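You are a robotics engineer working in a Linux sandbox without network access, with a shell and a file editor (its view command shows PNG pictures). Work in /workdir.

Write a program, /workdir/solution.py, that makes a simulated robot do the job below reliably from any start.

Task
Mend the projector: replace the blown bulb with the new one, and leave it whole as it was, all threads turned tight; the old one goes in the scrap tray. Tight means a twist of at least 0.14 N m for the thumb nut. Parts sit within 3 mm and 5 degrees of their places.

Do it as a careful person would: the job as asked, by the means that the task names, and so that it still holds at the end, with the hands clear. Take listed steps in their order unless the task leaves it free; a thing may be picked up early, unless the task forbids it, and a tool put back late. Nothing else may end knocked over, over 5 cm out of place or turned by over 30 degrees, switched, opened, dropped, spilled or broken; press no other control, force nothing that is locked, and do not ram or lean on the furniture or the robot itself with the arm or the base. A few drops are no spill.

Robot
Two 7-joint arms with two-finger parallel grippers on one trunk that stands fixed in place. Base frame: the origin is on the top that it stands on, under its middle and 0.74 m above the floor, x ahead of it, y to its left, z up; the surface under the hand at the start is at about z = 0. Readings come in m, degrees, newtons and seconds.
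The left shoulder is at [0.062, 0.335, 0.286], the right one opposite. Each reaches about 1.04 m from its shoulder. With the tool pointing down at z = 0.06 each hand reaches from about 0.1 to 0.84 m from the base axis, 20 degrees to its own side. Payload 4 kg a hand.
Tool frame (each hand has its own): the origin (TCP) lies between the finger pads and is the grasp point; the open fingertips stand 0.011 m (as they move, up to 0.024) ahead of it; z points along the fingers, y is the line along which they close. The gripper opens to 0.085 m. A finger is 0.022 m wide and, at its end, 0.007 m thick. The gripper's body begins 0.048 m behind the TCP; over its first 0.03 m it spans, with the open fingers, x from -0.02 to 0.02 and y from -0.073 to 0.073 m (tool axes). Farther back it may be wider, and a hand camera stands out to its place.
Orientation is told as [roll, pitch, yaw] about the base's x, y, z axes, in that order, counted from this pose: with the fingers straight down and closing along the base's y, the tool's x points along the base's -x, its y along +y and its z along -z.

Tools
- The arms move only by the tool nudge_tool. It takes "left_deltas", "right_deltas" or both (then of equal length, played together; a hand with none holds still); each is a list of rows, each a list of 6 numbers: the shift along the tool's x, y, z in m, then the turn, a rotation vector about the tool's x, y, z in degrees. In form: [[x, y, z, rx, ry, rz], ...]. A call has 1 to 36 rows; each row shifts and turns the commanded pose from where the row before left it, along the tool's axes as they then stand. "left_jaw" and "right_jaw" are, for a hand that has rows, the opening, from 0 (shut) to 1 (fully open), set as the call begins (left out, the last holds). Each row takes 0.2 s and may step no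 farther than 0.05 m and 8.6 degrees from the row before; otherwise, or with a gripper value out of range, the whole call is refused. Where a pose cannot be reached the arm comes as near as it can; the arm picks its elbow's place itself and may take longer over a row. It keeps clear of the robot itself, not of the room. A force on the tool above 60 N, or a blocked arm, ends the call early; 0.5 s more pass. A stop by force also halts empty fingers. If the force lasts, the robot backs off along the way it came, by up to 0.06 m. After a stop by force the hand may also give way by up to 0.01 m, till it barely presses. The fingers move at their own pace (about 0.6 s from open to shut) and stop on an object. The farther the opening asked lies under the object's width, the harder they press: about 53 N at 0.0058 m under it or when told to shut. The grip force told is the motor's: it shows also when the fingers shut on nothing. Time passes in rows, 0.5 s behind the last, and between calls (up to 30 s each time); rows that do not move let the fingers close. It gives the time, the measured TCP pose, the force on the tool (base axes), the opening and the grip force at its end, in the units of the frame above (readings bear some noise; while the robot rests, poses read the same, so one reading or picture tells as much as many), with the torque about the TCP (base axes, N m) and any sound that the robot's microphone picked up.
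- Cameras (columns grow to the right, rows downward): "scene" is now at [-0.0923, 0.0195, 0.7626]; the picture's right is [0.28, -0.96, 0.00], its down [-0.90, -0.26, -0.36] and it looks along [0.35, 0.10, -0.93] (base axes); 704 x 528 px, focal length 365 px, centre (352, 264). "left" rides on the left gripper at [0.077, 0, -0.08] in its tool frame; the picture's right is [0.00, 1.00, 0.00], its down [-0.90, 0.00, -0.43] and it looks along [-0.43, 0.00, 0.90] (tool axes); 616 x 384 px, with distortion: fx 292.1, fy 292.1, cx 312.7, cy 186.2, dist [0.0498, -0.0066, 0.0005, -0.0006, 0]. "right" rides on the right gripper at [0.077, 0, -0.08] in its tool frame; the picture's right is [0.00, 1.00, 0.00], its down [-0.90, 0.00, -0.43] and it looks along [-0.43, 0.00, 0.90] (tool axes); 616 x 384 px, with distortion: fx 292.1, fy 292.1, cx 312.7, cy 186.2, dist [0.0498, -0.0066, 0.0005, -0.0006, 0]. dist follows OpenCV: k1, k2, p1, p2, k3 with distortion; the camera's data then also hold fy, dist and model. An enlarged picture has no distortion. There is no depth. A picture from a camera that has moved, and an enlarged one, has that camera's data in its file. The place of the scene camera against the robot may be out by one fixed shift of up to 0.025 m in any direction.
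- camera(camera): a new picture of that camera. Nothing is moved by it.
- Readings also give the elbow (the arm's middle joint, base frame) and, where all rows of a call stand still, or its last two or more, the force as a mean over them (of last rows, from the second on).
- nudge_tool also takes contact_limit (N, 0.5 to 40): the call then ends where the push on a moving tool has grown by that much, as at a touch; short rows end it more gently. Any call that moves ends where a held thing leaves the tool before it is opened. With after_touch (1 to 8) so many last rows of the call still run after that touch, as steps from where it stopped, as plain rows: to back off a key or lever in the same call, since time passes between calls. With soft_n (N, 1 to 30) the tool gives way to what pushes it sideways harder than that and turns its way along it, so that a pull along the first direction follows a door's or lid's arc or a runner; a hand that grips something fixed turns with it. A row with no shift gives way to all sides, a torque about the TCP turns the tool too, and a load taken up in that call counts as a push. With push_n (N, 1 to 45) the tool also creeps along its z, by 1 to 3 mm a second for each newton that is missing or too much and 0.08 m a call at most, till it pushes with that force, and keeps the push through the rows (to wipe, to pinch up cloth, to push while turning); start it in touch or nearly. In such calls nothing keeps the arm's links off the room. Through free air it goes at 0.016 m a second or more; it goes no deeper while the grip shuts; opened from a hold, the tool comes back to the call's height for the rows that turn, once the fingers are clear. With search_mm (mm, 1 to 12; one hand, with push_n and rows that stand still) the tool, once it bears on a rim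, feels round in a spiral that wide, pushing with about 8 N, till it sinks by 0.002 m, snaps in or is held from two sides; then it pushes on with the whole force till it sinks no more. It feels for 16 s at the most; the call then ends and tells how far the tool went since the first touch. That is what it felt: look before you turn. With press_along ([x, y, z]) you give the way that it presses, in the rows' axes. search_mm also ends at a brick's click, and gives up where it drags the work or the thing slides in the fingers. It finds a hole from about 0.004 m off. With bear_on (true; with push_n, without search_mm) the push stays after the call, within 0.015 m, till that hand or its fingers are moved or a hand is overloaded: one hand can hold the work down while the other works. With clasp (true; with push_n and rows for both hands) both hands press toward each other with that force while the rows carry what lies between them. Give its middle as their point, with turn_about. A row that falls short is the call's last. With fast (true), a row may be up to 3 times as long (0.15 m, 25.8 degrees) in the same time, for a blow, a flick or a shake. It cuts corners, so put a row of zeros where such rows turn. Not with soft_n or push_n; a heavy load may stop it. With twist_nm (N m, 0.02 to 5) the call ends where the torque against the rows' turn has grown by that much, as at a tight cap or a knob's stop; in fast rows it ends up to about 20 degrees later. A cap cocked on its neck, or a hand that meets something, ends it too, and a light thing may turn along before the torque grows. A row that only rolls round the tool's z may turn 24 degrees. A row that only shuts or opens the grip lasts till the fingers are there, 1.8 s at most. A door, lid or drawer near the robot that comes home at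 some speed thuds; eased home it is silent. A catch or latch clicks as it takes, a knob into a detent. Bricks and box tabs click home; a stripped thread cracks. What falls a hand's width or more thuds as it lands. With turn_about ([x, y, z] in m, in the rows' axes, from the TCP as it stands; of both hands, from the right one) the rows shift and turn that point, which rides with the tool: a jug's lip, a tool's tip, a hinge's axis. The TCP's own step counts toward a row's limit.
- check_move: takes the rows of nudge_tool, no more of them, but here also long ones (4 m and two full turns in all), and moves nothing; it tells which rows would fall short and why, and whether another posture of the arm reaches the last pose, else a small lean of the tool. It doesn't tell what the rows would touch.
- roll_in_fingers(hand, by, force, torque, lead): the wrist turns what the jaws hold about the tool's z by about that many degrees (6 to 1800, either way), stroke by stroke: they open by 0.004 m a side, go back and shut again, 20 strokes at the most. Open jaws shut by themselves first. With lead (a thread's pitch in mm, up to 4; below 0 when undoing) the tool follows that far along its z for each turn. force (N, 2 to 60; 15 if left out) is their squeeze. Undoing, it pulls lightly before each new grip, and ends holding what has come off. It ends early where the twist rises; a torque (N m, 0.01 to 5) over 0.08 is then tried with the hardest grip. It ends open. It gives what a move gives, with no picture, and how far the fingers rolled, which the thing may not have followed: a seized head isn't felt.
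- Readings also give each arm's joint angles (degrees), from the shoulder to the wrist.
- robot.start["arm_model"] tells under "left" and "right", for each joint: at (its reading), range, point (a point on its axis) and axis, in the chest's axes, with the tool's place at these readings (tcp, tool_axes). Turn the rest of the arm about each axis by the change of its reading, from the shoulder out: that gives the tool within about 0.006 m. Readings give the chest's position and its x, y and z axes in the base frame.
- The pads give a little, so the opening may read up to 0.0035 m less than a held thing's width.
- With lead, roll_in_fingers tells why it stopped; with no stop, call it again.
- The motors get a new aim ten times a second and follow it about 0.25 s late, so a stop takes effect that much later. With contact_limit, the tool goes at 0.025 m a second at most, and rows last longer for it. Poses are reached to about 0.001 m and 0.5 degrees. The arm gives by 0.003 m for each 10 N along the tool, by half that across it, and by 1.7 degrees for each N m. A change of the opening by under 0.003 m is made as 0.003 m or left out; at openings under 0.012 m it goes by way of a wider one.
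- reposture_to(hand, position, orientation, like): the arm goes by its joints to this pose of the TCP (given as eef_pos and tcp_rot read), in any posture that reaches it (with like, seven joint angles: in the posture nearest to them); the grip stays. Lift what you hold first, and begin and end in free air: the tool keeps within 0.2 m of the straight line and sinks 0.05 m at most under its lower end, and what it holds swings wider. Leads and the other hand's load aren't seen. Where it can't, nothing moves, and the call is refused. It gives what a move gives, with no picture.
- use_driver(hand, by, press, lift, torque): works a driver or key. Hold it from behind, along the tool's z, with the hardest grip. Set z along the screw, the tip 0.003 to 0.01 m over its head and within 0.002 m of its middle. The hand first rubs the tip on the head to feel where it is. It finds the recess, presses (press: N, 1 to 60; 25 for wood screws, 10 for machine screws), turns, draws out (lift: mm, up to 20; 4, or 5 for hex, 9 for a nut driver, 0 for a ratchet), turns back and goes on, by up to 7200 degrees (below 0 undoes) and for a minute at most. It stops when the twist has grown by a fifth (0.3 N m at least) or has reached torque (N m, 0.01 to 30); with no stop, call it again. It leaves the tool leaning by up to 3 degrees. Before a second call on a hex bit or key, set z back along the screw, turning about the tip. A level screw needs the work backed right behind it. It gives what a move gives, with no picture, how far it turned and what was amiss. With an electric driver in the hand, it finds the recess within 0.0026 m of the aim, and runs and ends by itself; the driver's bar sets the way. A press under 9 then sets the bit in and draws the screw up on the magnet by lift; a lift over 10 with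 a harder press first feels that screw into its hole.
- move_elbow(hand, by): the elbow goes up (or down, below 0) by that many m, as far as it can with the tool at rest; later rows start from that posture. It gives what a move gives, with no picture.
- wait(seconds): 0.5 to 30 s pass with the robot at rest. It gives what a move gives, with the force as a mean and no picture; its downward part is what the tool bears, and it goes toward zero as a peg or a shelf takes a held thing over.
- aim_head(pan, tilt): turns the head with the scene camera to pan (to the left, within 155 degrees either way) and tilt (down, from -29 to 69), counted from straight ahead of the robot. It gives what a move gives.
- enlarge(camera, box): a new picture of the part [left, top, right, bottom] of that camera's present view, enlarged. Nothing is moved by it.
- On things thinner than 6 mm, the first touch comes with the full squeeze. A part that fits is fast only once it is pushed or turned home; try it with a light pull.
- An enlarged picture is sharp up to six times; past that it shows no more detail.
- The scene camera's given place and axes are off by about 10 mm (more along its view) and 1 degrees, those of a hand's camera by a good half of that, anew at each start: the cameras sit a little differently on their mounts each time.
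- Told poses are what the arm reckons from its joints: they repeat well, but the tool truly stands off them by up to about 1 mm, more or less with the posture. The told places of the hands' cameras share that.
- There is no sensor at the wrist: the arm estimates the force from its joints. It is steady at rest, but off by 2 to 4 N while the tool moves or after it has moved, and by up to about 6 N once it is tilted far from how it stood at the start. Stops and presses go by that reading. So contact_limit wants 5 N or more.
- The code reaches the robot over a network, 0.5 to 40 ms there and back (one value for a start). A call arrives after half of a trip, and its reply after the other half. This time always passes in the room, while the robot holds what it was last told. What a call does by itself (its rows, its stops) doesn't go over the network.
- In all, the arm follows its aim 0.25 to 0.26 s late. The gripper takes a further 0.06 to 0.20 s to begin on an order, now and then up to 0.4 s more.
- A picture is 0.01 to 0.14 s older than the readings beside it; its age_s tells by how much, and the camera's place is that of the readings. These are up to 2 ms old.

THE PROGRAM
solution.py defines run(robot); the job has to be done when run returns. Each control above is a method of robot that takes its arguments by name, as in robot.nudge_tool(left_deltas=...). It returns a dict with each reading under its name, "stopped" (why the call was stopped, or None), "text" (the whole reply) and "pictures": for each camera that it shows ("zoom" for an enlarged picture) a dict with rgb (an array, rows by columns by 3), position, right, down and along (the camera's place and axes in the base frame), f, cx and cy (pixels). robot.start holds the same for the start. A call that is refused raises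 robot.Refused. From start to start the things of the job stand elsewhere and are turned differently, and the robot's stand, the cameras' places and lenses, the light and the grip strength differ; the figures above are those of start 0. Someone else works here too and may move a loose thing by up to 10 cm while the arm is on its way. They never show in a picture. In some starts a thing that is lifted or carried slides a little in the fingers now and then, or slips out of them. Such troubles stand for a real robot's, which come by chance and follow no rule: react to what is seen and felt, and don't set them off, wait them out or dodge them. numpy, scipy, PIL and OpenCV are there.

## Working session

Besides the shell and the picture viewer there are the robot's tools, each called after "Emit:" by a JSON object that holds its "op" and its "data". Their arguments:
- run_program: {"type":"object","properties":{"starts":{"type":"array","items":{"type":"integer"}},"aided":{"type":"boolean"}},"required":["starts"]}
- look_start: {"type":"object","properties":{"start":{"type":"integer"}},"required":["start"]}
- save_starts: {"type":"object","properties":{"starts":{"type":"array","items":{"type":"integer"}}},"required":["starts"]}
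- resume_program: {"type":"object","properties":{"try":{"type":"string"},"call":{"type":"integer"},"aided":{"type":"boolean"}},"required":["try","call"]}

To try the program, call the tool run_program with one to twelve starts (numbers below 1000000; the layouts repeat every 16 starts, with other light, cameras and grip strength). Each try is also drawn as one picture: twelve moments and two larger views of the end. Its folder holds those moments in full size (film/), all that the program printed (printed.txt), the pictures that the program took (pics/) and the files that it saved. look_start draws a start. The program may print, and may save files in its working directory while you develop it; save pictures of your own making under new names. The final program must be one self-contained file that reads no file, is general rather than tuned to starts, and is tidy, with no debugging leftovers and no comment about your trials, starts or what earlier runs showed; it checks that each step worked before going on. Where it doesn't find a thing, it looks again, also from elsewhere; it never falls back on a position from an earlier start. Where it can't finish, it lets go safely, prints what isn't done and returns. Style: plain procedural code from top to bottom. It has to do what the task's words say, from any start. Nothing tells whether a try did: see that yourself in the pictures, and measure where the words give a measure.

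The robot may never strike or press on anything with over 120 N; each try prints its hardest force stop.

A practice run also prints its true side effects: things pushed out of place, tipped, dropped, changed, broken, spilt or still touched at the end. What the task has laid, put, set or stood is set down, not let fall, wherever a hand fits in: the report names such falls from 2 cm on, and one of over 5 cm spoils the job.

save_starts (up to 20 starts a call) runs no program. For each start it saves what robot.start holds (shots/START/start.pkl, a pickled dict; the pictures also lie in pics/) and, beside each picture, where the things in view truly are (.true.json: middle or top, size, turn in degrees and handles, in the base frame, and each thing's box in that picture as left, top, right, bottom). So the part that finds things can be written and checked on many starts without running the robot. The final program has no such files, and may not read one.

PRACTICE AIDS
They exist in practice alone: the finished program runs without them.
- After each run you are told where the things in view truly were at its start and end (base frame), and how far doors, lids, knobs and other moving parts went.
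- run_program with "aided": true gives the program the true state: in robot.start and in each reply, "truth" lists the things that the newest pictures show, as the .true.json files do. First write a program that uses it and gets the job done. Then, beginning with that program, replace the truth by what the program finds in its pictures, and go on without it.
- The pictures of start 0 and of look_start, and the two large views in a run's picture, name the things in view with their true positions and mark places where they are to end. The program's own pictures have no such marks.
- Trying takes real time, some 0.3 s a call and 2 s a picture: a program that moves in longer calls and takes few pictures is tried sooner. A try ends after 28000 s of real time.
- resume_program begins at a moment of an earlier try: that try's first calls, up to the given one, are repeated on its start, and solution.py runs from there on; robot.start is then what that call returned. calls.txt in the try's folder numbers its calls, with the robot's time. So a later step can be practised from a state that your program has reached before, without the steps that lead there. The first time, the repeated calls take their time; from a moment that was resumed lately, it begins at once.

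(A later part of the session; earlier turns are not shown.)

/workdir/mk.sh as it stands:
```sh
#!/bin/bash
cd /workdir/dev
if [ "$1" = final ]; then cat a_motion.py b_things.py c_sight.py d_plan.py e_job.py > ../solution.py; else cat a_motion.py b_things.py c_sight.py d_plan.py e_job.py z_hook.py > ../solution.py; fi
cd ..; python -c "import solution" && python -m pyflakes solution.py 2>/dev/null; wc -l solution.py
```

```bash
cd /workdir && cat dev/d_plan.py && cat dev/z_hook.py && cat dev/t47.py dev/t58.py
```

```text
# ----------------------------------------------------------------------------- the room
# Whatever is neither bare wood nor a known thing counts as an obstacle: a wall if it is very wide,
# otherwise something as tall as a stand-up leaflet.

CELL, MAP_CORNER, MAP_SIZE = 0.01, np.array([-0.9, -1.1]), (200, 220)
CELLS = np.dstack([np.indices(MAP_SIZE).transpose(1, 2, 0) * CELL + MAP_CORNER, np.zeros(MAP_SIZE)])
FLOOR, WALL_HEIGHT, CLUTTER_HEIGHT = -0.74, 2.0, 0.28

room = {"obstacles": []}


def cover(blocks, pitch):
    """Balls that cover some blocks."""
    points = np.concatenate([box(*[np.linspace(low, high, int(np.ceil((high - low) / pitch)) + 1)
                                   for low, high in block]) for block in blocks])
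    return np.c_[points, np.full(len(points), 0.6 * pitch)]


def footprints(names):
    return np.concatenate([placed(where[name], cover(SHAPES[name]["blocks"], 0.025))[:, :2] for name in names])


def in_sight(view, grid):
    """Which points of a grid a picture shows, with neither the robot nor a known thing in front."""
    balls = np.concatenate([MAST_BALLS, cover(MAST_BLOCKS, 0.03), robot_balls("left"), robot_balls("right")]
                           + [placed(pose, cover(SHAPES[name]["blocks"], 0.025)) for name, pose in where.items()])
    eye, points = camera_pose(view)[:3, 3], grid.reshape(-1, 3)
    rays = (points - eye) / np.linalg.norm(points - eye, axis=1, keepdims=True)
    shown = inside(view, project(view, points))
    for ball in balls:
        beyond = ((ball[:3] - eye) ** 2).sum() - ball[3] ** 2
        if beyond > 0:
            shown &= rays @ (ball[:3] - eye) < np.sqrt(beyond)
    return shown.reshape(grid.shape[:2])


def on_grid(view, image, grid):
    return sample(image.astype(np.float32), project(view, grid.reshape(-1, 3)).reshape(*grid.shape[:2], 2))


def wooden(view, grid):
    return on_grid(view, view["masks"]["wood"], grid) > 0.5


def grain_mismatch(view, earlier, height):
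    """How ill the grain in two pictures of one camera agrees, if all that they show is at this height."""
    eye = camera_pose(view)[:3, 3]
    grid = eye + (cv2.resize(CELLS, None, fx=3, fy=3) - eye) * (1 - height / eye[2])
    first, second = (on_grid(one, one["light"] - cv2.GaussianBlur(one["light"], (0, 0), 4), grid)
                     for one in (view, earlier))
    mismatch = np.minimum(np.abs(first - second), 0.05)
    return cv2.blur(cv2.resize(mismatch, MAP_SIZE[::-1], interpolation=cv2.INTER_AREA), (7, 3)) + 1e-6


def distance_map(cells):
    return cv2.distanceTransform((~cells).astype(np.uint8), cv2.DIST_L2, 5) * CELL


def wide_parts(cells, radius):
    return distance_map(distance_map(~cells) > radius) <= radius


def map_room(views, earlier):
    """Map the room from a picture of each camera. Earlier pictures of the hands' cameras, from a
    little way off, tell the table from the floor, which is wooden too."""
    seen = {camera: in_sight(view, CELLS) for camera, view in views.items()}
    wood = {camera: seen[camera] & wooden(view, CELLS) for camera, view in views.items()}
    bare = np.any(list(wood.values()), axis=0)
    clutter = np.where(seen["scene"], ~wood["scene"], (seen["left"] | seen["right"]) & ~bare)
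    room["obstacles"] = [(WALL_HEIGHT, distance_map(wide_parts(~bare, 0.3))),
                         (CLUTTER_HEIGHT, distance_map(wide_parts(clutter, 0.035)))]
    table, floor = np.zeros(MAP_SIZE, bool), np.zeros(MAP_SIZE, bool)
    for hand in SIDE:
        ratio = grain_mismatch(views[hand], earlier[hand], 0) / grain_mismatch(views[hand], earlier[hand], FLOOR)
        table |= wide_parts(wood[hand] & (ratio < 0.9), 0.02)
        floor |= wide_parts(wood[hand] & (ratio > 1), 0.03)
    under = cdist(CELLS.reshape(-1, 3)[:, :2], footprints(where)).min(axis=1).reshape(MAP_SIZE) < 0.045
    room["free"] = np.minimum(distance_map(wide_parts(~(table | under), 0.02)), distance_map(floor) - 0.035)


def on_map(layer, points):
    i, j = np.clip(((points[:, :2] - MAP_CORNER) / CELL).round(), 0, np.array(MAP_SIZE) - 1).astype(int).T
    return layer[i, j]


# ----------------------------------------------------------------------------- keeping clear

HOVER, SLACK, SHUT = 0.06, 0.013, 0.002


class NoWay(RuntimeError):
    pass


def rest_pose(hand):
    """High up and out of the other arm's way, with the camera looking down on the table."""
    return tool_pose([0.42, 0.33 * SIDE[hand], 0.6], 0, -20)


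def gripper_balls(width):
    return np.r_[HAND_BALLS + [0, 0, 0, 0.002], finger_balls(width)]


def surroundings(hand, without=None):
    """The boxes and balls that a hand has to keep clear of while the other one is at rest."""
    frames, halves = [], []
    standing = [(pose, SHAPES[name]["blocks"]) for name, pose in where.items() if name != without]
    for pose, blocks in standing + [(np.eye(4), MAST_BLOCKS)]:
        frames += [np.linalg.inv(pose @ shift(*block.mean(axis=1)))[:3] for block in blocks]
        halves += [np.ptp(block, axis=1) / 2 for block in blocks]
    idle = other(hand)
    balls = np.r_[MAST_BALLS, column_balls(idle), arm_balls(idle, posture(idle, rest_pose(idle))),
                  placed(rest_pose(idle), gripper_balls(FULL_OPENING))]
    return {"hand": hand, "frames": np.concatenate(frames), "halves": np.concatenate(halves),
            "balls": balls, "column": column_balls(hand)}


def gaps(around, joints, gear):
    """The room left about each ball of an arm and of the gear that rides with its tool."""
    hand = around["hand"]
    tool, arm = placed(links(hand, joints)[2], gear), arm_balls(hand, joints)
    balls = np.r_[tool, arm[2:]]
    middles = balls[:, :3]
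    local = middles @ around["frames"][:, :3].T + around["frames"][:, 3]
    beyond = np.maximum(np.abs(local) - around["halves"], 0).reshape(len(balls), -1, 3)
    left = [middles[:, 2], np.sqrt((beyond ** 2).sum(axis=2).min(axis=1)),
            (cdist(middles, around["balls"][:, :3]) - around["balls"][:, 3]).min(axis=1)]
    left += [np.hypot(on_map(layer, middles), np.maximum(middles[:, 2] - height, 0))
             for height, layer in room["obstacles"]]
    own = np.r_[around["column"], arm[:6]]
    to_itself = (cdist(tool[:, :3], own[:, :3]) - own[:, 3]).min(axis=1)
    left.append(np.r_[to_itself, np.ones(len(arm) - 2)])
    return np.min(left, axis=0) - balls[:, 3]


def hidden(around, tool, point):
    """Whether a known thing stands between the camera of a tool and what lies about a point."""
    ray = np.linspace(apply(tool, HAND_CAMERA), point, 60)[:-7]
    local = ray @ around["frames"][:, :3].T + around["frames"][:, 3]
    return (np.abs(local) < around["halves"]).reshape(len(ray), -1, 3).all(axis=2).any()


def effort(around, pose, gear, lift=HOVER, start=None):
    """How cramped it is to come straight down to a pose, and how far from a posture; infinite if it can't be done."""
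    hand, total, before = around["hand"], 0.0, None
    for height in (0, lift / 2, lift):
        joints = posture(hand, raised(pose, height), np.zeros(7) if before is None else before)
        if joints is None or (before is not None and np.abs(joints - before).max() > 30):
            return np.inf
        left = gaps(around, joints, gear)
        if left.min() < 0:
            return np.inf
        total += 0.03 * np.exp(-left / 0.012).sum() + np.exp((np.abs(joints) - JOINT_LIMITS) / 8).sum() / 3
        total += 0.3 * np.exp(-left[:len(HAND_BALLS)] / 0.008).sum()
        total += 0.15 * (joints[4] / 90) ** 4 + np.exp((30 - joints[3]) / 12) / 3
        total += 2 * sum(np.abs(joints - failed).max() < 10 for failed in rig["failed postures"][hand])
        before = joints
    return total if start is None else total + strides(start, joints) / 40


def waypoints(around, ends, gear):
    """Postures that a way may pass through: the one at rest, some above its ends, and some that
    lead from its ends to ever more room."""
    hand, dice = around["hand"], np.random.default_rng(0)

    def room_at(joints):
        usable = (np.abs(joints) < JOINT_LIMITS).all() and joints[3] > 20 and joints[1] > -15
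        return gaps(around, joints, gear).min() if usable else -1.0

    postures = [posture(hand, rest_pose(hand))]
    for end, far in (ends, ends[::-1]):
        postures += [posture(hand, raised(links(hand, end)[2], height), end) for height in (0.04, 0.1, 0.2)]
        for joints in (end, end):
            for size in (0.5, 0.5, 1, 1, 1, 1.5, 2):
                joints = max(joints + size * dice.normal(size=(16, 7)) * [4, 4, 0, 5, 8, 8, 12], key=room_at)
                postures += [joints, np.r_[joints[:4], far[4:]], np.r_[far[0], joints[1:]]]
    return [joints for joints in postures if joints is not None and room_at(joints) > 0]


def strides(first, second):
    return np.abs((second - first) / [2, 2, 2, 2, 4, 4, 8]).max()


def crowding(around, first, second, gear, least):
    """How near to things the arm passes between two postures; infinite if nearer than least.
    To carry a load high up or past the table's edge counts too."""
    total = 0.0
    for joints in np.linspace(second, first, int(strides(first, second)) + 1, endpoint=False):
        left = gaps(around, joints, gear).min()
        if left < least:
            return np.inf
        total += 40 * np.exp(-left / 0.01)
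        if rig["load"]:
            point = links(around["hand"], joints)[2][None, :3, 3]
            total += 15 * max(point[0, 2] - 0.12, 0) + 4 * (on_map(room["free"], point)[0] < 0.02)
    return total


def route(hand, goal, gear):
    """A short way with room to spare to a pose, as the postures to pass through."""
    around, now, end = surroundings(hand), reading(hand, "joint angles"), posture(hand, goal)
    if end is None:
        raise RuntimeError("the %s hand can't reach its goal" % hand)
    least = min(0.004, gaps(around, now, gear).min(), gaps(around, end, gear).min()) - 0.002
    stops = [now, end] + waypoints(around, (now, end), gear)
    queue, reached = [(0.0, 0.0, True, [0])], set()
    while queue:
        estimate, cost, checked, way = heapq.heappop(queue)
        last = way[-1]
        if last in reached:
            continue
        if not checked:
            extra = crowding(around, stops[way[-2]], stops[last], gear, least)
            if extra < np.inf:
                heapq.heappush(queue, (estimate + extra, cost + extra, True, way))
        elif last == 1:
            return [stops[index] for index in way]
        else:
            reached.add(last)
            for index, joints in enumerate(stops):
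                so_far = cost + 8 + strides(stops[last], joints)
                heapq.heappush(queue, (so_far + 1.5 * strides(joints, end) + 8 * (index != 1), so_far, False,
                                       way + [index]))
    raise NoWay("the %s hand has no clear way to its goal" % hand)


# ----------------------------------------------------------------------------- grips and places

LEANS = range(-60, 61, 15)


def facing(pose, tool):
    """The pose of a round thing, turned about its own axis so that its y lies along the tool's."""
    return pose @ turn("z", bearing((np.linalg.inv(pose) @ tool)[:3, 1]) - 90)


def top_grip(name, pose, heading, lean=0.0):
    """The tool's pose for taking an upright thing from above."""
    shape = SHAPES[name]
    return tool_pose(apply(pose, [0, 0, shape["pinch"]]), heading, lean) @ shift(z=0.012 - fingertip(shape["width"]))


def hood_grips(pose):
    """The ways to take the hood, however it rests, across its width or its height."""
    for axis, way, lean in itertools.product((1, 2), (1, -1), LEANS):
        across, width = way * pose[:3, axis], 2 * HOOD["half"][axis]
        if abs(across[2]) < 0.5:
            tool = (shift(*pose[:3, 3]) @ turn("z", bearing(across) - 90) @ turn("x", np.degrees(np.arcsin(across[2])))
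                    @ turn("y", lean) @ FINGERS_DOWN)
            nearest = apply(np.linalg.inv(tool) @ pose, hull_points("hood"))[:, 2].min()
            yield abs(lean) / 30 + axis - 1, width, tool @ shift(z=nearest + 0.034 - fingertip(width))


def low_grips(name, pose, turns, leans, rolls=(0,), slides=(0,)):
    """Ways to take a round thing with the fingertips close over what it rests on.
    Turns count from a grip across its axis; slides move the fingers sideways off its middle."""
    shape, level = SHAPES[name], apply(pose, hull_points(name))[:, 2].min()
    half, steepness = shape["half"][2], abs(pose[2, 2])
    for turned_by, lean, roll, slide in itertools.product(turns, leans, rolls, slides):
        way = np.cos(np.radians(turned_by))
        endways = abs(way) < 0.3 and steepness < 0.5
        width, along = 2 * half if endways else shape["width"], 0
        if not endways and steepness < 0.8:
            along = max(shape["waist"] - 0.011 * way * np.sin(np.radians(lean)), 0.0115 - half)
        tool = (shift(*apply(pose, [0, 0, along])) @ turn("z", bearing(pose[:3, 2]) + turned_by) @ shift(slide)
                @ turn("x", roll) @ turn("y", lean) @ FINGERS_DOWN)
        corner = 0.011 * abs(tool[2, 0]) + ((width + SLACK) / 2 + 0.007) * abs(tool[2, 1])
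        past = min((tool[2, 3] - level - 0.003 - corner) / -tool[2, 2], 0.012)
        askew = 4 * abs(np.sin(np.radians(2 * turned_by))) * (steepness < 0.8)
        if past > -0.0005:
            yield (abs(lean) / 100 + abs(roll) / 10 + abs(slide) / 0.007 + 1.5 * endways + askew, width,
                   tool @ shift(z=past - fingertip(width)))


def grips(name, pose):
    """The sure ways to take a thing, each as a cost, the width between the fingers and the tool's pose."""
    shape = SHAPES[name]
    if name == "hood":
        yield from hood_grips(pose)
    elif upright(pose):
        for heading, lean in itertools.product(range(0, 360, 15), (0,) if shape is NUT else (0, 15, -15, 30, -30)):
            yield abs(lean) / 30, shape["width"], top_grip(name, pose, heading, lean)
    elif pose[2, 2] < -0.8:
        yield from low_grips(name, pose, range(0, 360, 15), (15, 25))
    else:
        yield from low_grips(name, pose, (0, 180), LEANS, (0, 10, -10))
        if pose[2, 2] < 0.5:
            yield from low_grips(name, pose, (90, 270), range(-40, 41, 5))


def corner_grips(name, pose):
    """Less sure ways, to get a round thing out from beside something else."""
    if SHAPES[name]["round"]:
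        slides, rolls = (0, 0.007, -0.007), (0, 10, -10, 20, -20)
        yield from low_grips(name, pose, range(0, 360, 90), LEANS, rolls, slides)
        if name in NUTS or upright(pose):
            yield from low_grips(name, pose, range(0, 360, 15), LEANS, slides=slides)
        else:
            yield from low_grips(name, pose, (0, 180), LEANS, rolls, (0.016, -0.016))


def hold_in(tool, name, width):
    """A thing's pose in the frame of the tool that takes it."""
    round_grip = SHAPES[name]["round"] and width == SHAPES[name]["width"]
    return np.linalg.inv(tool) @ (facing(where[name], tool) if round_grip else where[name])


def lift_for(name):
    return 0.105 if name == "hood" else HOVER
< truncated lines 310-330 >
    loaded, joints = np.r_[gear, load_balls(name, hold)], posture(around["hand"], start)
    for cost, goal in goals:
        if cost >= best[0]:
            break
        tool = goal @ to_tool
        cost += effort(around, tool, gear, lift_for(name), joints) if tool[2, 2] < -0.2 else np.inf
        if cost < best[0]:
            best = min(best, (cost + detour(around, (start, tool), loaded), goal), key=lambda option: option[0])
    return best


def roomy_grips(around, name, ways):
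    """Of some grips, the cheapest one for each hand and hold that has room, cheapest first."""
    options = {}
    for hand, (cost, width, tool) in itertools.product(around, ways):
        cost += effort(around[hand], tool, gripper_balls(width + SLACK), lift_for(name))
        cost += 0.2 * (hand != rig["hand"])
        kind = (hand, *hold_in(tool, name, width).round(3).ravel())
        if cost < options.get(kind, (np.inf,))[0]:
            options[kind] = (cost, hand, width, tool)
    return sorted(options.values(), key=lambda option: option[0])


def plan(name, destination):
    """The hand, width and tool pose with which a thing is best taken to one of the goals at a destination."""
    around, goals = {hand: surroundings(hand, name) for hand in SIDE}, destination(name)
    for ways in (grips,) if destination is to_projector else (grips, corner_grips):
        bound, best = np.inf, None
        for cost, hand, width, tool in roomy_grips(around, name, ways(name, where[name]))[:60]:
            rest, goal = best_goal(around[hand], name, width, hold_in(tool, name, width), tool, goals, bound - cost)
            if goal is not None:
                bound, best = cost + rest, (hand, width, tool)
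        if best:
            return best
    raise NoWay("no hand has room to move the " + name)


def pushing_poses(name, way):
    """Tool poses, each with a cost, that have the shut fingertips low behind a thing to be pushed a level way."""
    pose = where[name]
    extent = ((pose[:3, 3] - apply(pose, box(*SHAPES[name]["blocks"][0]))) @ way).max()
    x, y, _ = pose[:3, 3] - (extent + 0.014) * way
    level = apply(pose, hull_points(name))[:, 2].min() + 0.003
    for heading, lean, roll in itertools.product(range(0, 360, 30), (0, 25, -25, 50, -50), (0, 20, -20, 40, -40)):
        tool = turn("z", heading) @ turn("x", roll) @ turn("y", lean) @ FINGERS_DOWN @ shift(z=-0.021)
        balls = placed(tool, finger_balls(SHUT))
        for aside in (0, 0.007, -0.007):
            place = shift(x - aside * way[1], y + aside * way[0], level - (balls[:, 2] - balls[:, 3]).min())
            yield (abs(lean) + abs(roll)) / 100 + abs(aside) / 0.007, place @ tool


def plan_push(name):
    """The hand, its first pose and the shift by which a thing is best pushed to where it can be taken, or None."""
    around, pose, gear = {hand: surroundings(hand, name) for hand in SIDE}, where[name], gripper_balls(SHUT)
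    bound, best = np.inf, None
    for way in (turn("z", heading)[:3, 0] for heading in range(0, 360, 30)):
        starts = sorted(((cost + effort(whole, tool, gear), whole["hand"], tool) for whole in map(surroundings, SIDE)
                         for cost, tool in pushing_poses(name, way)), key=lambda start: start[0])[:60]
        for length in (0.03, 0.06, 0.1):
            moved = shift(*length * way) @ pose
            if (starts[0][0] >= bound or ground(name, moved[:3, 3]) != ground(name, pose[:3, 3])
                    or on_map(room["free"], moved[None, :3, 3])[0] < 0.02):
                continue
            taking = min((grip[0] for grip in roomy_grips(around, name, grips(name, moved))), default=np.inf)
            for cost, hand, tool in starts:
                cost += taking + 10 * length
                if cost < bound:
                    cost += max(effort(around[hand], shift(*part * way) @ tool, gear)
                                for part in np.arange(length + 0.005, 0, -0.015))
                if cost < bound:
                    bound, best = cost, (hand, tool, shift(*(length + 0.005) * way))
    return best


def laid_on(name, spots, attitude):
    """Goals for a thing, tipped in this way and turned every way, on spots (cost, x, y, height)."""
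    poses = [turn("z", yaw) @ grounded(name, attitude) for yaw in range(0, 360, 20)]
    return [(cost, shift(x, y, level) @ pose) for pose in poses for cost, x, y, level in spots]


def table_spots(name):
    """Spots with room for a thing; those in front, near the projector and far from all else cost least."""
    radius = np.linalg.norm(SHAPES[name]["half"][:2] if name == "hood" else SHAPES[name]["half"])
    points = CELLS[::3, ::3][room["free"][::3, ::3] > radius]
    apart = cdist(points[:, :2], np.vstack([footprints(set(where) - mounted - {name})] + rig["bad spots"]))
    apart = apart.min(axis=1) - radius
    costs = (3 * np.exp(-apart / 0.03) + 1.5 * np.exp((radius - on_map(room["free"], points)) / 0.02)
             + 2.5 * np.linalg.norm(points[:, :2] - where["projector"][:2, 3], axis=1)
             + 8 * np.maximum(0.1 - points[:, 0], 0))
    if name == "hood":
        tall = np.vstack([footprints(["projector"]), cover(MAST_BLOCKS, 0.025)[:, :2]]
                         + [shoulder(hand)[:2] for hand in SIDE])
        elbow_room = np.min([cdist(points[:, :2], tall).min(axis=1)]
                            + [on_map(layer, points) for _, layer in room["obstacles"]], axis=0)
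        costs += 30 * np.maximum(0.2 - elbow_room, 0)
    return sorted((cost, *point) for cost, point in zip(costs[apart > 0.015], points[apart > 0.015]))[:150]


def serving_hands(name):
    """The hands that reach a part's place on the projector."""
    place = home(name)
    return [hand for hand in SIDE if posture(hand, top_grip(name, place, outward(hand, place[:3, 3]))) is not None]


def easiest(around, point, gear):
    """The effort and the tool pose of the easiest way to a point with the fingers straight down."""
    poses = [tool_pose(point, heading) for heading in range(0, 360, 45)]
    return min(((effort(around, pose, gear), pose) for pose in poses), key=lambda option: option[0])


def to_table(name):
    """Goals from which a part can be taken to the projector: upright, or lying where it can be stood up."""
    shape, spots, usable = SHAPES[name], table_spots(name), []
    around, gear = {hand: surroundings(hand, name) for hand in SIDE}, gripper_balls(shape["width"] + SLACK)
    above = {hand: easiest(around[hand], np.r_[home(name)[:2, 3], 0.19], gear)[1] for hand in serving_hands(name)}
    for cost, x, y, level in spots:
        grip, again = top_grip(name, shift(x, y, shape["half"][2]), 0), [np.inf]
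        for hand in above:
            cramped, tool = easiest(around[hand], grip[:3, 3], gear)
            if cramped < np.inf:
                again.append(cramped / 2 + detour(around[hand], (tool, above[hand]), gear))
        if min(again) < np.inf:
            usable.append((cost + min(again), x, y, level))
    goals = laid_on(name, usable, np.eye(4))
    for tilt in (90, -90, -105) if shape is NUT else (90, -90):
        for cost, lying in laid_on(name, spots[::4], turn("y", tilt)):
            leaning = [tool_pose(lying[:3, 3] + [0, 0, 0.015], bearing(lying[:3, 2]) + back, lean)
                       for back, lean in ((0, 30), (180, -45))]
            again = min(effort(around[hand], tool, gear) for hand in SIDE for tool in leaning)
            if again < np.inf:
                goals.append((abs(tilt) / 15 + cost + again, lying))
    if shape is NUT or shape is HOOD:
        goals += laid_on(name, [(20 + cost, *spot) for cost, *spot in usable[::4]],
                         turn("y", 180) if shape is NUT else turn("x", 90))
    return sorted(goals, key=lambda goal: goal[0])


def to_tray(name):
    """Goals in the middle of the tray, the flattest first."""
    return [goal for cost, tilt in ((0, 90), (0.2, 75), (0.5, 60), (1.2, 45), (8, 0)) for side in (1, -1)
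            for goal in laid_on(name, [(cost, *where["tray"][:2, 3], TRAY_FLOOR)], turn("y", side * tilt))]


def to_projector(name):
    return [(0, home(name) @ turn("z", yaw)) for yaw in range(0, 360, 15 if SHAPES[name]["round"] else 360)]


# ---- development logging
import sys, time, traceback
LOG = open('log.txt', 'w', buffering=1)
def log(*a): print(*a, file=LOG)
np.set_printoptions(precision=4, suppress=True, linewidth=200)
PIC = [0]; TRUTH = {}
NAMES = {'hood': 'lamp hood', 'new bulb': 'new bulb', 'old bulb': 'blown', 'front nut': 'thumb nut', 'rear nut': 'thumb nut', 'tray': 'scrap tray', 'holder': 'bulb holder'}
def true_of(name, near):
    c = [t for t in TRUTH.get('now', []) if NAMES.get(name, '?') in t['name'] and 'centre' in t and not t['name'].startswith('goal')]
    return min(c, key=lambda t: np.linalg.norm(np.array(t['centre']) - near), default=None)
def compare(tag, name, pose):
    t = true_of(name, pose[:3, 3])
    if t: log('      TRUE', tag, name, 'true-mine mm', ((np.array(t['centre']) - pose[:3, 3]) * 1e3).round(1), 'yaw', t.get('yaw'), 'tilt', t.get('tilt'), 'mine yaw %.0f tilt %.0f' % (bearing(pose[:3, 0]) if upright(pose) else bearing(-pose[:3, 2]), np.degrees(np.arccos(np.clip(pose[2, 2], -1, 1)))))
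import pickle
SNAPF = open('snaps.pkl', 'wb')
def SNAP(n, cam, st, r):
    pickle.dump({'n': n, 'camera': cam, 'stack': st, 'where': dict(where), 'mounted': set(mounted), 'truth': r.get('truth'), 'rig': {k: ({a: b for a, b in v.items() if a not in ('pictures', 'text', 'truth')} if k == 'now' else v) for k, v in rig.items() if k != 'robot'}, 'room': dict(room) if 'free' in room and room['free'] is not TRUTH.get('room') and not TRUTH.update(room=room['free']) else None}, SNAPF); SNAPF.flush()
def command(name, **a):
    st = [f.name for f in traceback.extract_stack()[:-1]]
    st = st[len(st) - st[::-1].index('attempt'):] if 'attempt' in st else st[-2:]
    st = '>'.join(n for n in st if n not in ('play', 'move', '<genexpr>', 'reposture', 'wrapped'))
    try: r = getattr(rig['robot'], name)(**a)
    except rig['robot'].Refused as e:
        log('REFUSED', st, name, a if name != 'nudge_tool' else '', e); raise
    if 'clock' in r: rig['now'] = r
    if name in ('camera', 'enlarge'):
        PIC[0] += 1; TRUTH['now'] = r.get('truth') or []
        log('   pic %d %s %s %s' % (PIC[0], name, a['camera'], st))
        SNAP(PIC[0], a['camera'], st, r)
        if rig['load']: compare('load', rig['load']['name'], measured(rig['load']['hand']) @ rig['load']['hold'])
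        return r
    h = a.get('hand') or next((h for h in SIDE if h + '_deltas' in a), rig['hand'] or 'left')
    extra = [l for l in r['text'].split('\n') if not l.startswith(('left_', 'right_', 'clock', 'chest', 'head', 'left joints', 'right joints', 'stopped', 'truth'))]
    log('%6.1f %s %s %s %s F%s M%.2f w%.1f g%.0f q%s %s %s' % (r['clock'], st, h[0], (reading(h, 'eef_pos') * 1e3).round(1).tolist(), reading(h, 'tcp_rot').tolist(), reading(h, 'wrist_force').round().astype(int).tolist(), reading(h, 'moment')[2], 1e3 * reading(h, 'gripper_width'), reading(h, 'grasp_force'), reading(h, 'joint angles').round().astype(int).tolist(), ('STOP ' + r['stopped'][:110]) if r['stopped'] else '', ' ; '.join(extra)[:220]))
    return r
def hook(fname, after):
    f = globals()[fname]
    def wrapped(*a, **k):
        r = f(*a, **k); after(r, *a, **k); return r
    globals()[fname] = wrapped
def _sight(r, view, name):
    log('      sight', name, 'moved', (row_between(np.linalg.inv(r) @ where[name], where[name]) * [1e3, 1e3, 1e3, 1, 1, 1]).round(1), 'like %.2f' % likeness(view, name, where[name])); compare('sight', name, where[name])
hook('sight', _sight)
def _seek(r, view, name):
    log('      seek', name, view['camera'], None if r is None else r[:3, 3].round(3))
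    if r is not None: compare('seek', name, r)
hook('seek', _seek)
def _sp(r, view):
    p = where['projector']; q = fit([view], 'projector', p, p, (0.005, 0.005, 0, 0, 0, 2))
    log('      projector fit', (row_between(p, q)[[0, 1, 5]] * [1e3, 1e3, 1]).round(1), 'like %.2f' % likeness(view, 'projector', q))
hook('sight_projector', _sp)
hook('fit_projector', lambda r, v, *a, **k: log('      CAL', v[0]['camera'], len(v), (rig['camera error'][v[0]['camera']] * [1e3, 1e3, 1e3, 1, 1, 1]).round(2), r[:2, 3].round(4), round(bearing(r[:3, 0]), 2)))
hook('lower', lambda r, *a: log('      LOWER', rig['load']['name'], round(r * 1e3, 1)))
hook('watch_load', lambda r: compare('watched', rig['load']['name'], measured(rig['load']['hand']) @ rig['load']['hold']) if rig['load']['name'] == 'hood' else None)
_seated = seated
def seated(hand, name):
    look(hand); a = true_of(name, home(name)[:3, 3])
    if a and PROBE:
        start = aim(hand); set_jaws(hand, 0); spin(hand, 40); set_jaws(hand, 0.031); look(hand); b = true_of(name, home(name)[:3, 3]); rig['aim'][hand] = measured(hand); move(hand, start)
        log('      PROBE nut turned further by', (a['yaw'] - b['yaw'] + 180) % 360 - 180, 'z', a['centre'][2])
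    return _seated(hand, name)
PROBE = False
hook('turning_room', lambda r, *a: log('      ARC', r))
_attempt = attempt
def attempt(action, *a):
    log('=== STEP', action.__name__, *a)
    def wrapped(*b):
        try: return action(*b)
        except (RuntimeError, rig['robot'].Refused) as e:
            log('!!! TROUBLE', e); raise
    try: return _attempt(wrapped, *a)
    except Exception:
        log(traceback.format_exc()); print(traceback.format_exc()[-250:]); raise SystemExit(0)
for f in ('a_motion','b_things','c_sight','d_plan','e_job','off'): exec(open('/workdir/dev/'+f+'.py').read())
def show(tag,name):
    t=time.time()
    try: r=plan(name,to_table); print(tag,name,where[name][:3,3],'GRIP',r[0],r[1],'%.0fs'%(time.time()-t)); return
    except NoWay: pass
    t1=time.time(); r=plan_push(name)
    print(tag,name,where[name][:3,3],'PUSH',r and (r[0],r[1][:3,3],r[1][:3,2].round(2),r[2][:3,3]),'%.0fs + %.0fs'%(t1-t,time.time()-t1))
def after_examine(run,name,k=0):
    S=snaps(run); idx=[i for i,s in enumerate(S) if s['stack'].endswith('examine>look_closer') and list(s['where'])[-1]==name and (i+1==len(S) or 'examine' not in S[i+1]['stack'])]
    i=idx[k]; z=[]
    while 'examine' in S[i]['stack']:
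        if S[i]['stack'].endswith('closer'): z.append(S[i])
        i-=1
    V=[restore(s) for s in z]; rig['false leads']={}; p=attitude_seen(V,name,where[name][:3,3])
    if p is not None: where[name]=p
    print('   tilt %.0f'%np.degrees(np.arccos(where[name][2,2])),p is not None); show(run,name)
if __name__=='__main__':
  for a in sys.argv[1:]:
    run,name,k=a.split(':'); after_examine(run,name,int(k))
exec(open('/workdir/dev/t47.py').read().split("if __name__")[0])
S=snaps('027_start139'); s=[x for x in S if 'stand_up' in x['stack']][0]; restore(s)
print(where['new bulb'][:3,2:], {k:v[:3,3].round(3).tolist() for k,v in where.items()})
for yaw in (-170,10):
    where['new bulb']=shift(.02,.099,.0125)@turn('z',yaw+180)@turn('y',90); show('y%d'%yaw,'new bulb')
```

```bash
cd /workdir && ./mk.sh && cat dev/off.py
```

```text
2031 solution.py
import json,glob,os,re,pickle,sys,time
def loadpic(path):
    path=path.replace('.png','').replace('.json','')
    j=json.load(open(path+'.json')); j['rgb']=cv2.imread(path+'.png')[...,::-1].copy(); return j
def loadview(path,cam=None):
    p=loadpic(path); cam=cam or re.search(r'_(left|right|scene|zoom)',os.path.basename(path)).group(1)
    v=make_view(cam,p); v['bgr']=p['rgb'][...,::-1].copy(); v['path']=path; return v
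def reset():
    rig['camera error']={c:np.zeros(6) for c in('left','right','scene')}; rig['false leads']={}; rig['cast']={}; where.clear(); mounted.clear(); mounted.update(('hood','front nut','rear nut','old bulb'))
reset()
TRUE={}
for s in range(16):
    T={}
    for f in glob.glob(f'/workdir/shots/{s}/pics/*.true.json'):
        for t in json.load(open(f))['things']: T[t['name']]=t
    TRUE[s]=T
TRAYS={0:(.249,.281,-81),1:(.161,-.178,95),2:(.064,-.166,99),3:(.276,.303,-79),4:(.211,.302,-66),5:(.214,-.192,82),6:(.307,.287,-82),7:(.272,-.321,96),8:(.23,-.156,116),9:(.272,-.173,87),10:(.125,-.179,117),11:(.085,-.185,96),12:(.202,.254,-93),13:(.198,-.143,103),14:(.228,-.203,64),15:(.26,.287,-101)}
RUNS=sorted(glob.glob('/workdir/runs/01[23]_start*'),key=lambda r:int(r.split('start')[-1])%16)
def startno(r): return int(r.split('start')[-1])
def pics(r): return sorted(p for p in glob.glob(r+'/pics/*.png') if '/000_' not in p)
def true_projector(s):
    t=TRUE[s%16]['lamp hood']; return shift(t['centre'][0],t['centre'][1],0)@turn('z',t['yaw']+180)
def true_world(s):
    b=TRUE[s%16]['new bulb']; t=TRAYS[s%16]; P=true_projector(s)
    return {'projector':P,'new bulb':shift(*b['centre'][:2],.0125)@turn('z',b['yaw']+180)@turn('y',90),'tray':shift(t[0],t[1],.014)@turn('z',t[2]),'holder':P@shift(-.21,.01,.009)}
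def rectify(v,T,z,ur,vr,res):
    u,w=np.meshgrid(np.arange(*ur,res),np.arange(vr[1],vr[0],-res))
    px=project(v,apply(T,np.c_[u.ravel(),w.ravel(),np.full(u.size,z)])).reshape(*u.shape,2)
    return sample(v['bgr'],px)
def tile(ims,cols):
    H=max(i.shape[0] for i in ims);W=max(i.shape[1] for i in ims); rows=(len(ims)+cols-1)//cols
    M=np.zeros((rows*H,cols*W,3),np.uint8)
    for k,i in enumerate(ims):
        r,c=divmod(k,cols); M[r*H:r*H+i.shape[0],c*W:c*W+i.shape[1]]=i
    return M
def overlay(v,name,pose,im=None,k=1):
    if im is None: im=cv2.resize(v['bgr'],None,fx=k,fy=k)
    for pts,_ in pieces(name,'parts')+pieces(name,'details'):
        for u in project(v,outline(v,apply(pose,pts))[0]): cv2.circle(im,tuple(int(round((a+.5)*k-.5)) for a in u),0 if k==1 else 1,(255,0,255),-1)
    return im
def yawof(P): return bearing(P[:3,0]) if upright(P) else bearing(P[:3,2])
np.set_printoptions(precision=4,suppress=True,linewidth=160)
NAMES = {'hood': 'lamp hood', 'new bulb': 'new bulb', 'old bulb': 'blown', 'front nut': 'thumb nut', 'rear nut': 'thumb nut', 'tray': 'scrap tray', 'holder': 'bulb holder'}
def snaps(run):
    r='/workdir/runs/'+run; F=sorted(pics(r),key=lambda p:int(p.split('/')[-1].split('_')[0])); out=[]
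    with open(r+'/snaps.pkl','rb') as f:
        while 1:
            try: s=pickle.load(f)
            except EOFError: break
            s['path']=F[s['n']-1] if s['n']<=len(F) else None; s['run']=run; out.append(s)
    rm=next((s['room'] for s in out if s['room']),None)
    if rm is None and not run.startswith('018'):
        rm=next((x[0]['room'] for r2 in allruns('018') if startno(r2)%16==startno(run)%16 for x in [snaps(r2)]),None)
    for s in out: rm=s['room']=s['room'] or rm
    return [s for s in out if s['path']]
def restore(s):
    rig.clear(); rig.update(s['rig']); where.clear(); where.update(s['where']); mounted.clear(); mounted.update(s['mounted'])
    if s['room']: room.update(s['room'])
    return loadview(s['path'],s['camera'])
def true_of(s,name,near):
    c=[t for t in s['truth'] or [] if NAMES.get(name,'?') in t['name'] and 'centre' in t and not t['name'].startswith('goal')]
    return min(c,key=lambda t:np.linalg.norm(np.array(t['centre'])-near),default=None)
def allruns(*pats): return [os.path.basename(r) for p in pats for r in sorted(glob.glob('/workdir/runs/%s*'%p))]
```

Emit:
{"op": "run_program", "data": {"starts": [155]}}

```text
start 155: the program ran to its end; ended at 1452 s after 685 calls; force stops 0; side effects: none; picture: runs/032_start155/film.png
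truly, at the start (base frame, m): lamp hood middle [0.15, 0.135, 0.113], turned 90.0 degrees; new bulb middle [0.019, 0.174, 0.013], turned 103.0 degrees; thumb nut middle [0.17, 0.09, 0.155], turned 90.0 degrees; thumb nut middle [0.13, 0.18, 0.155], turned 90.0 degrees; proj scrap top [0.085, -0.185, 0.004], turned 96.0 degrees; slide projector middle [0.15, 0.086, 0.08], turned 90.0 degrees; bulb holder middle [0.16, 0.345, 0.009], turned 90.0 degrees
truly, at the end (base frame, m): lamp hood middle [0.15, 0.134, 0.113], turned 90.0 degrees; thumb nut middle [0.17, 0.09, 0.155], turned 162.0 degrees; thumb nut middle [0.13, 0.18, 0.155], turned 117.0 degrees; blown bulb middle [0.097, -0.177, 0.017], turned 111.0 degrees; proj scrap top [0.085, -0.185, 0.004], turned 96.0 degrees
Trouble: the rear nut stands 4 mm off its place
The projector is mended.
```

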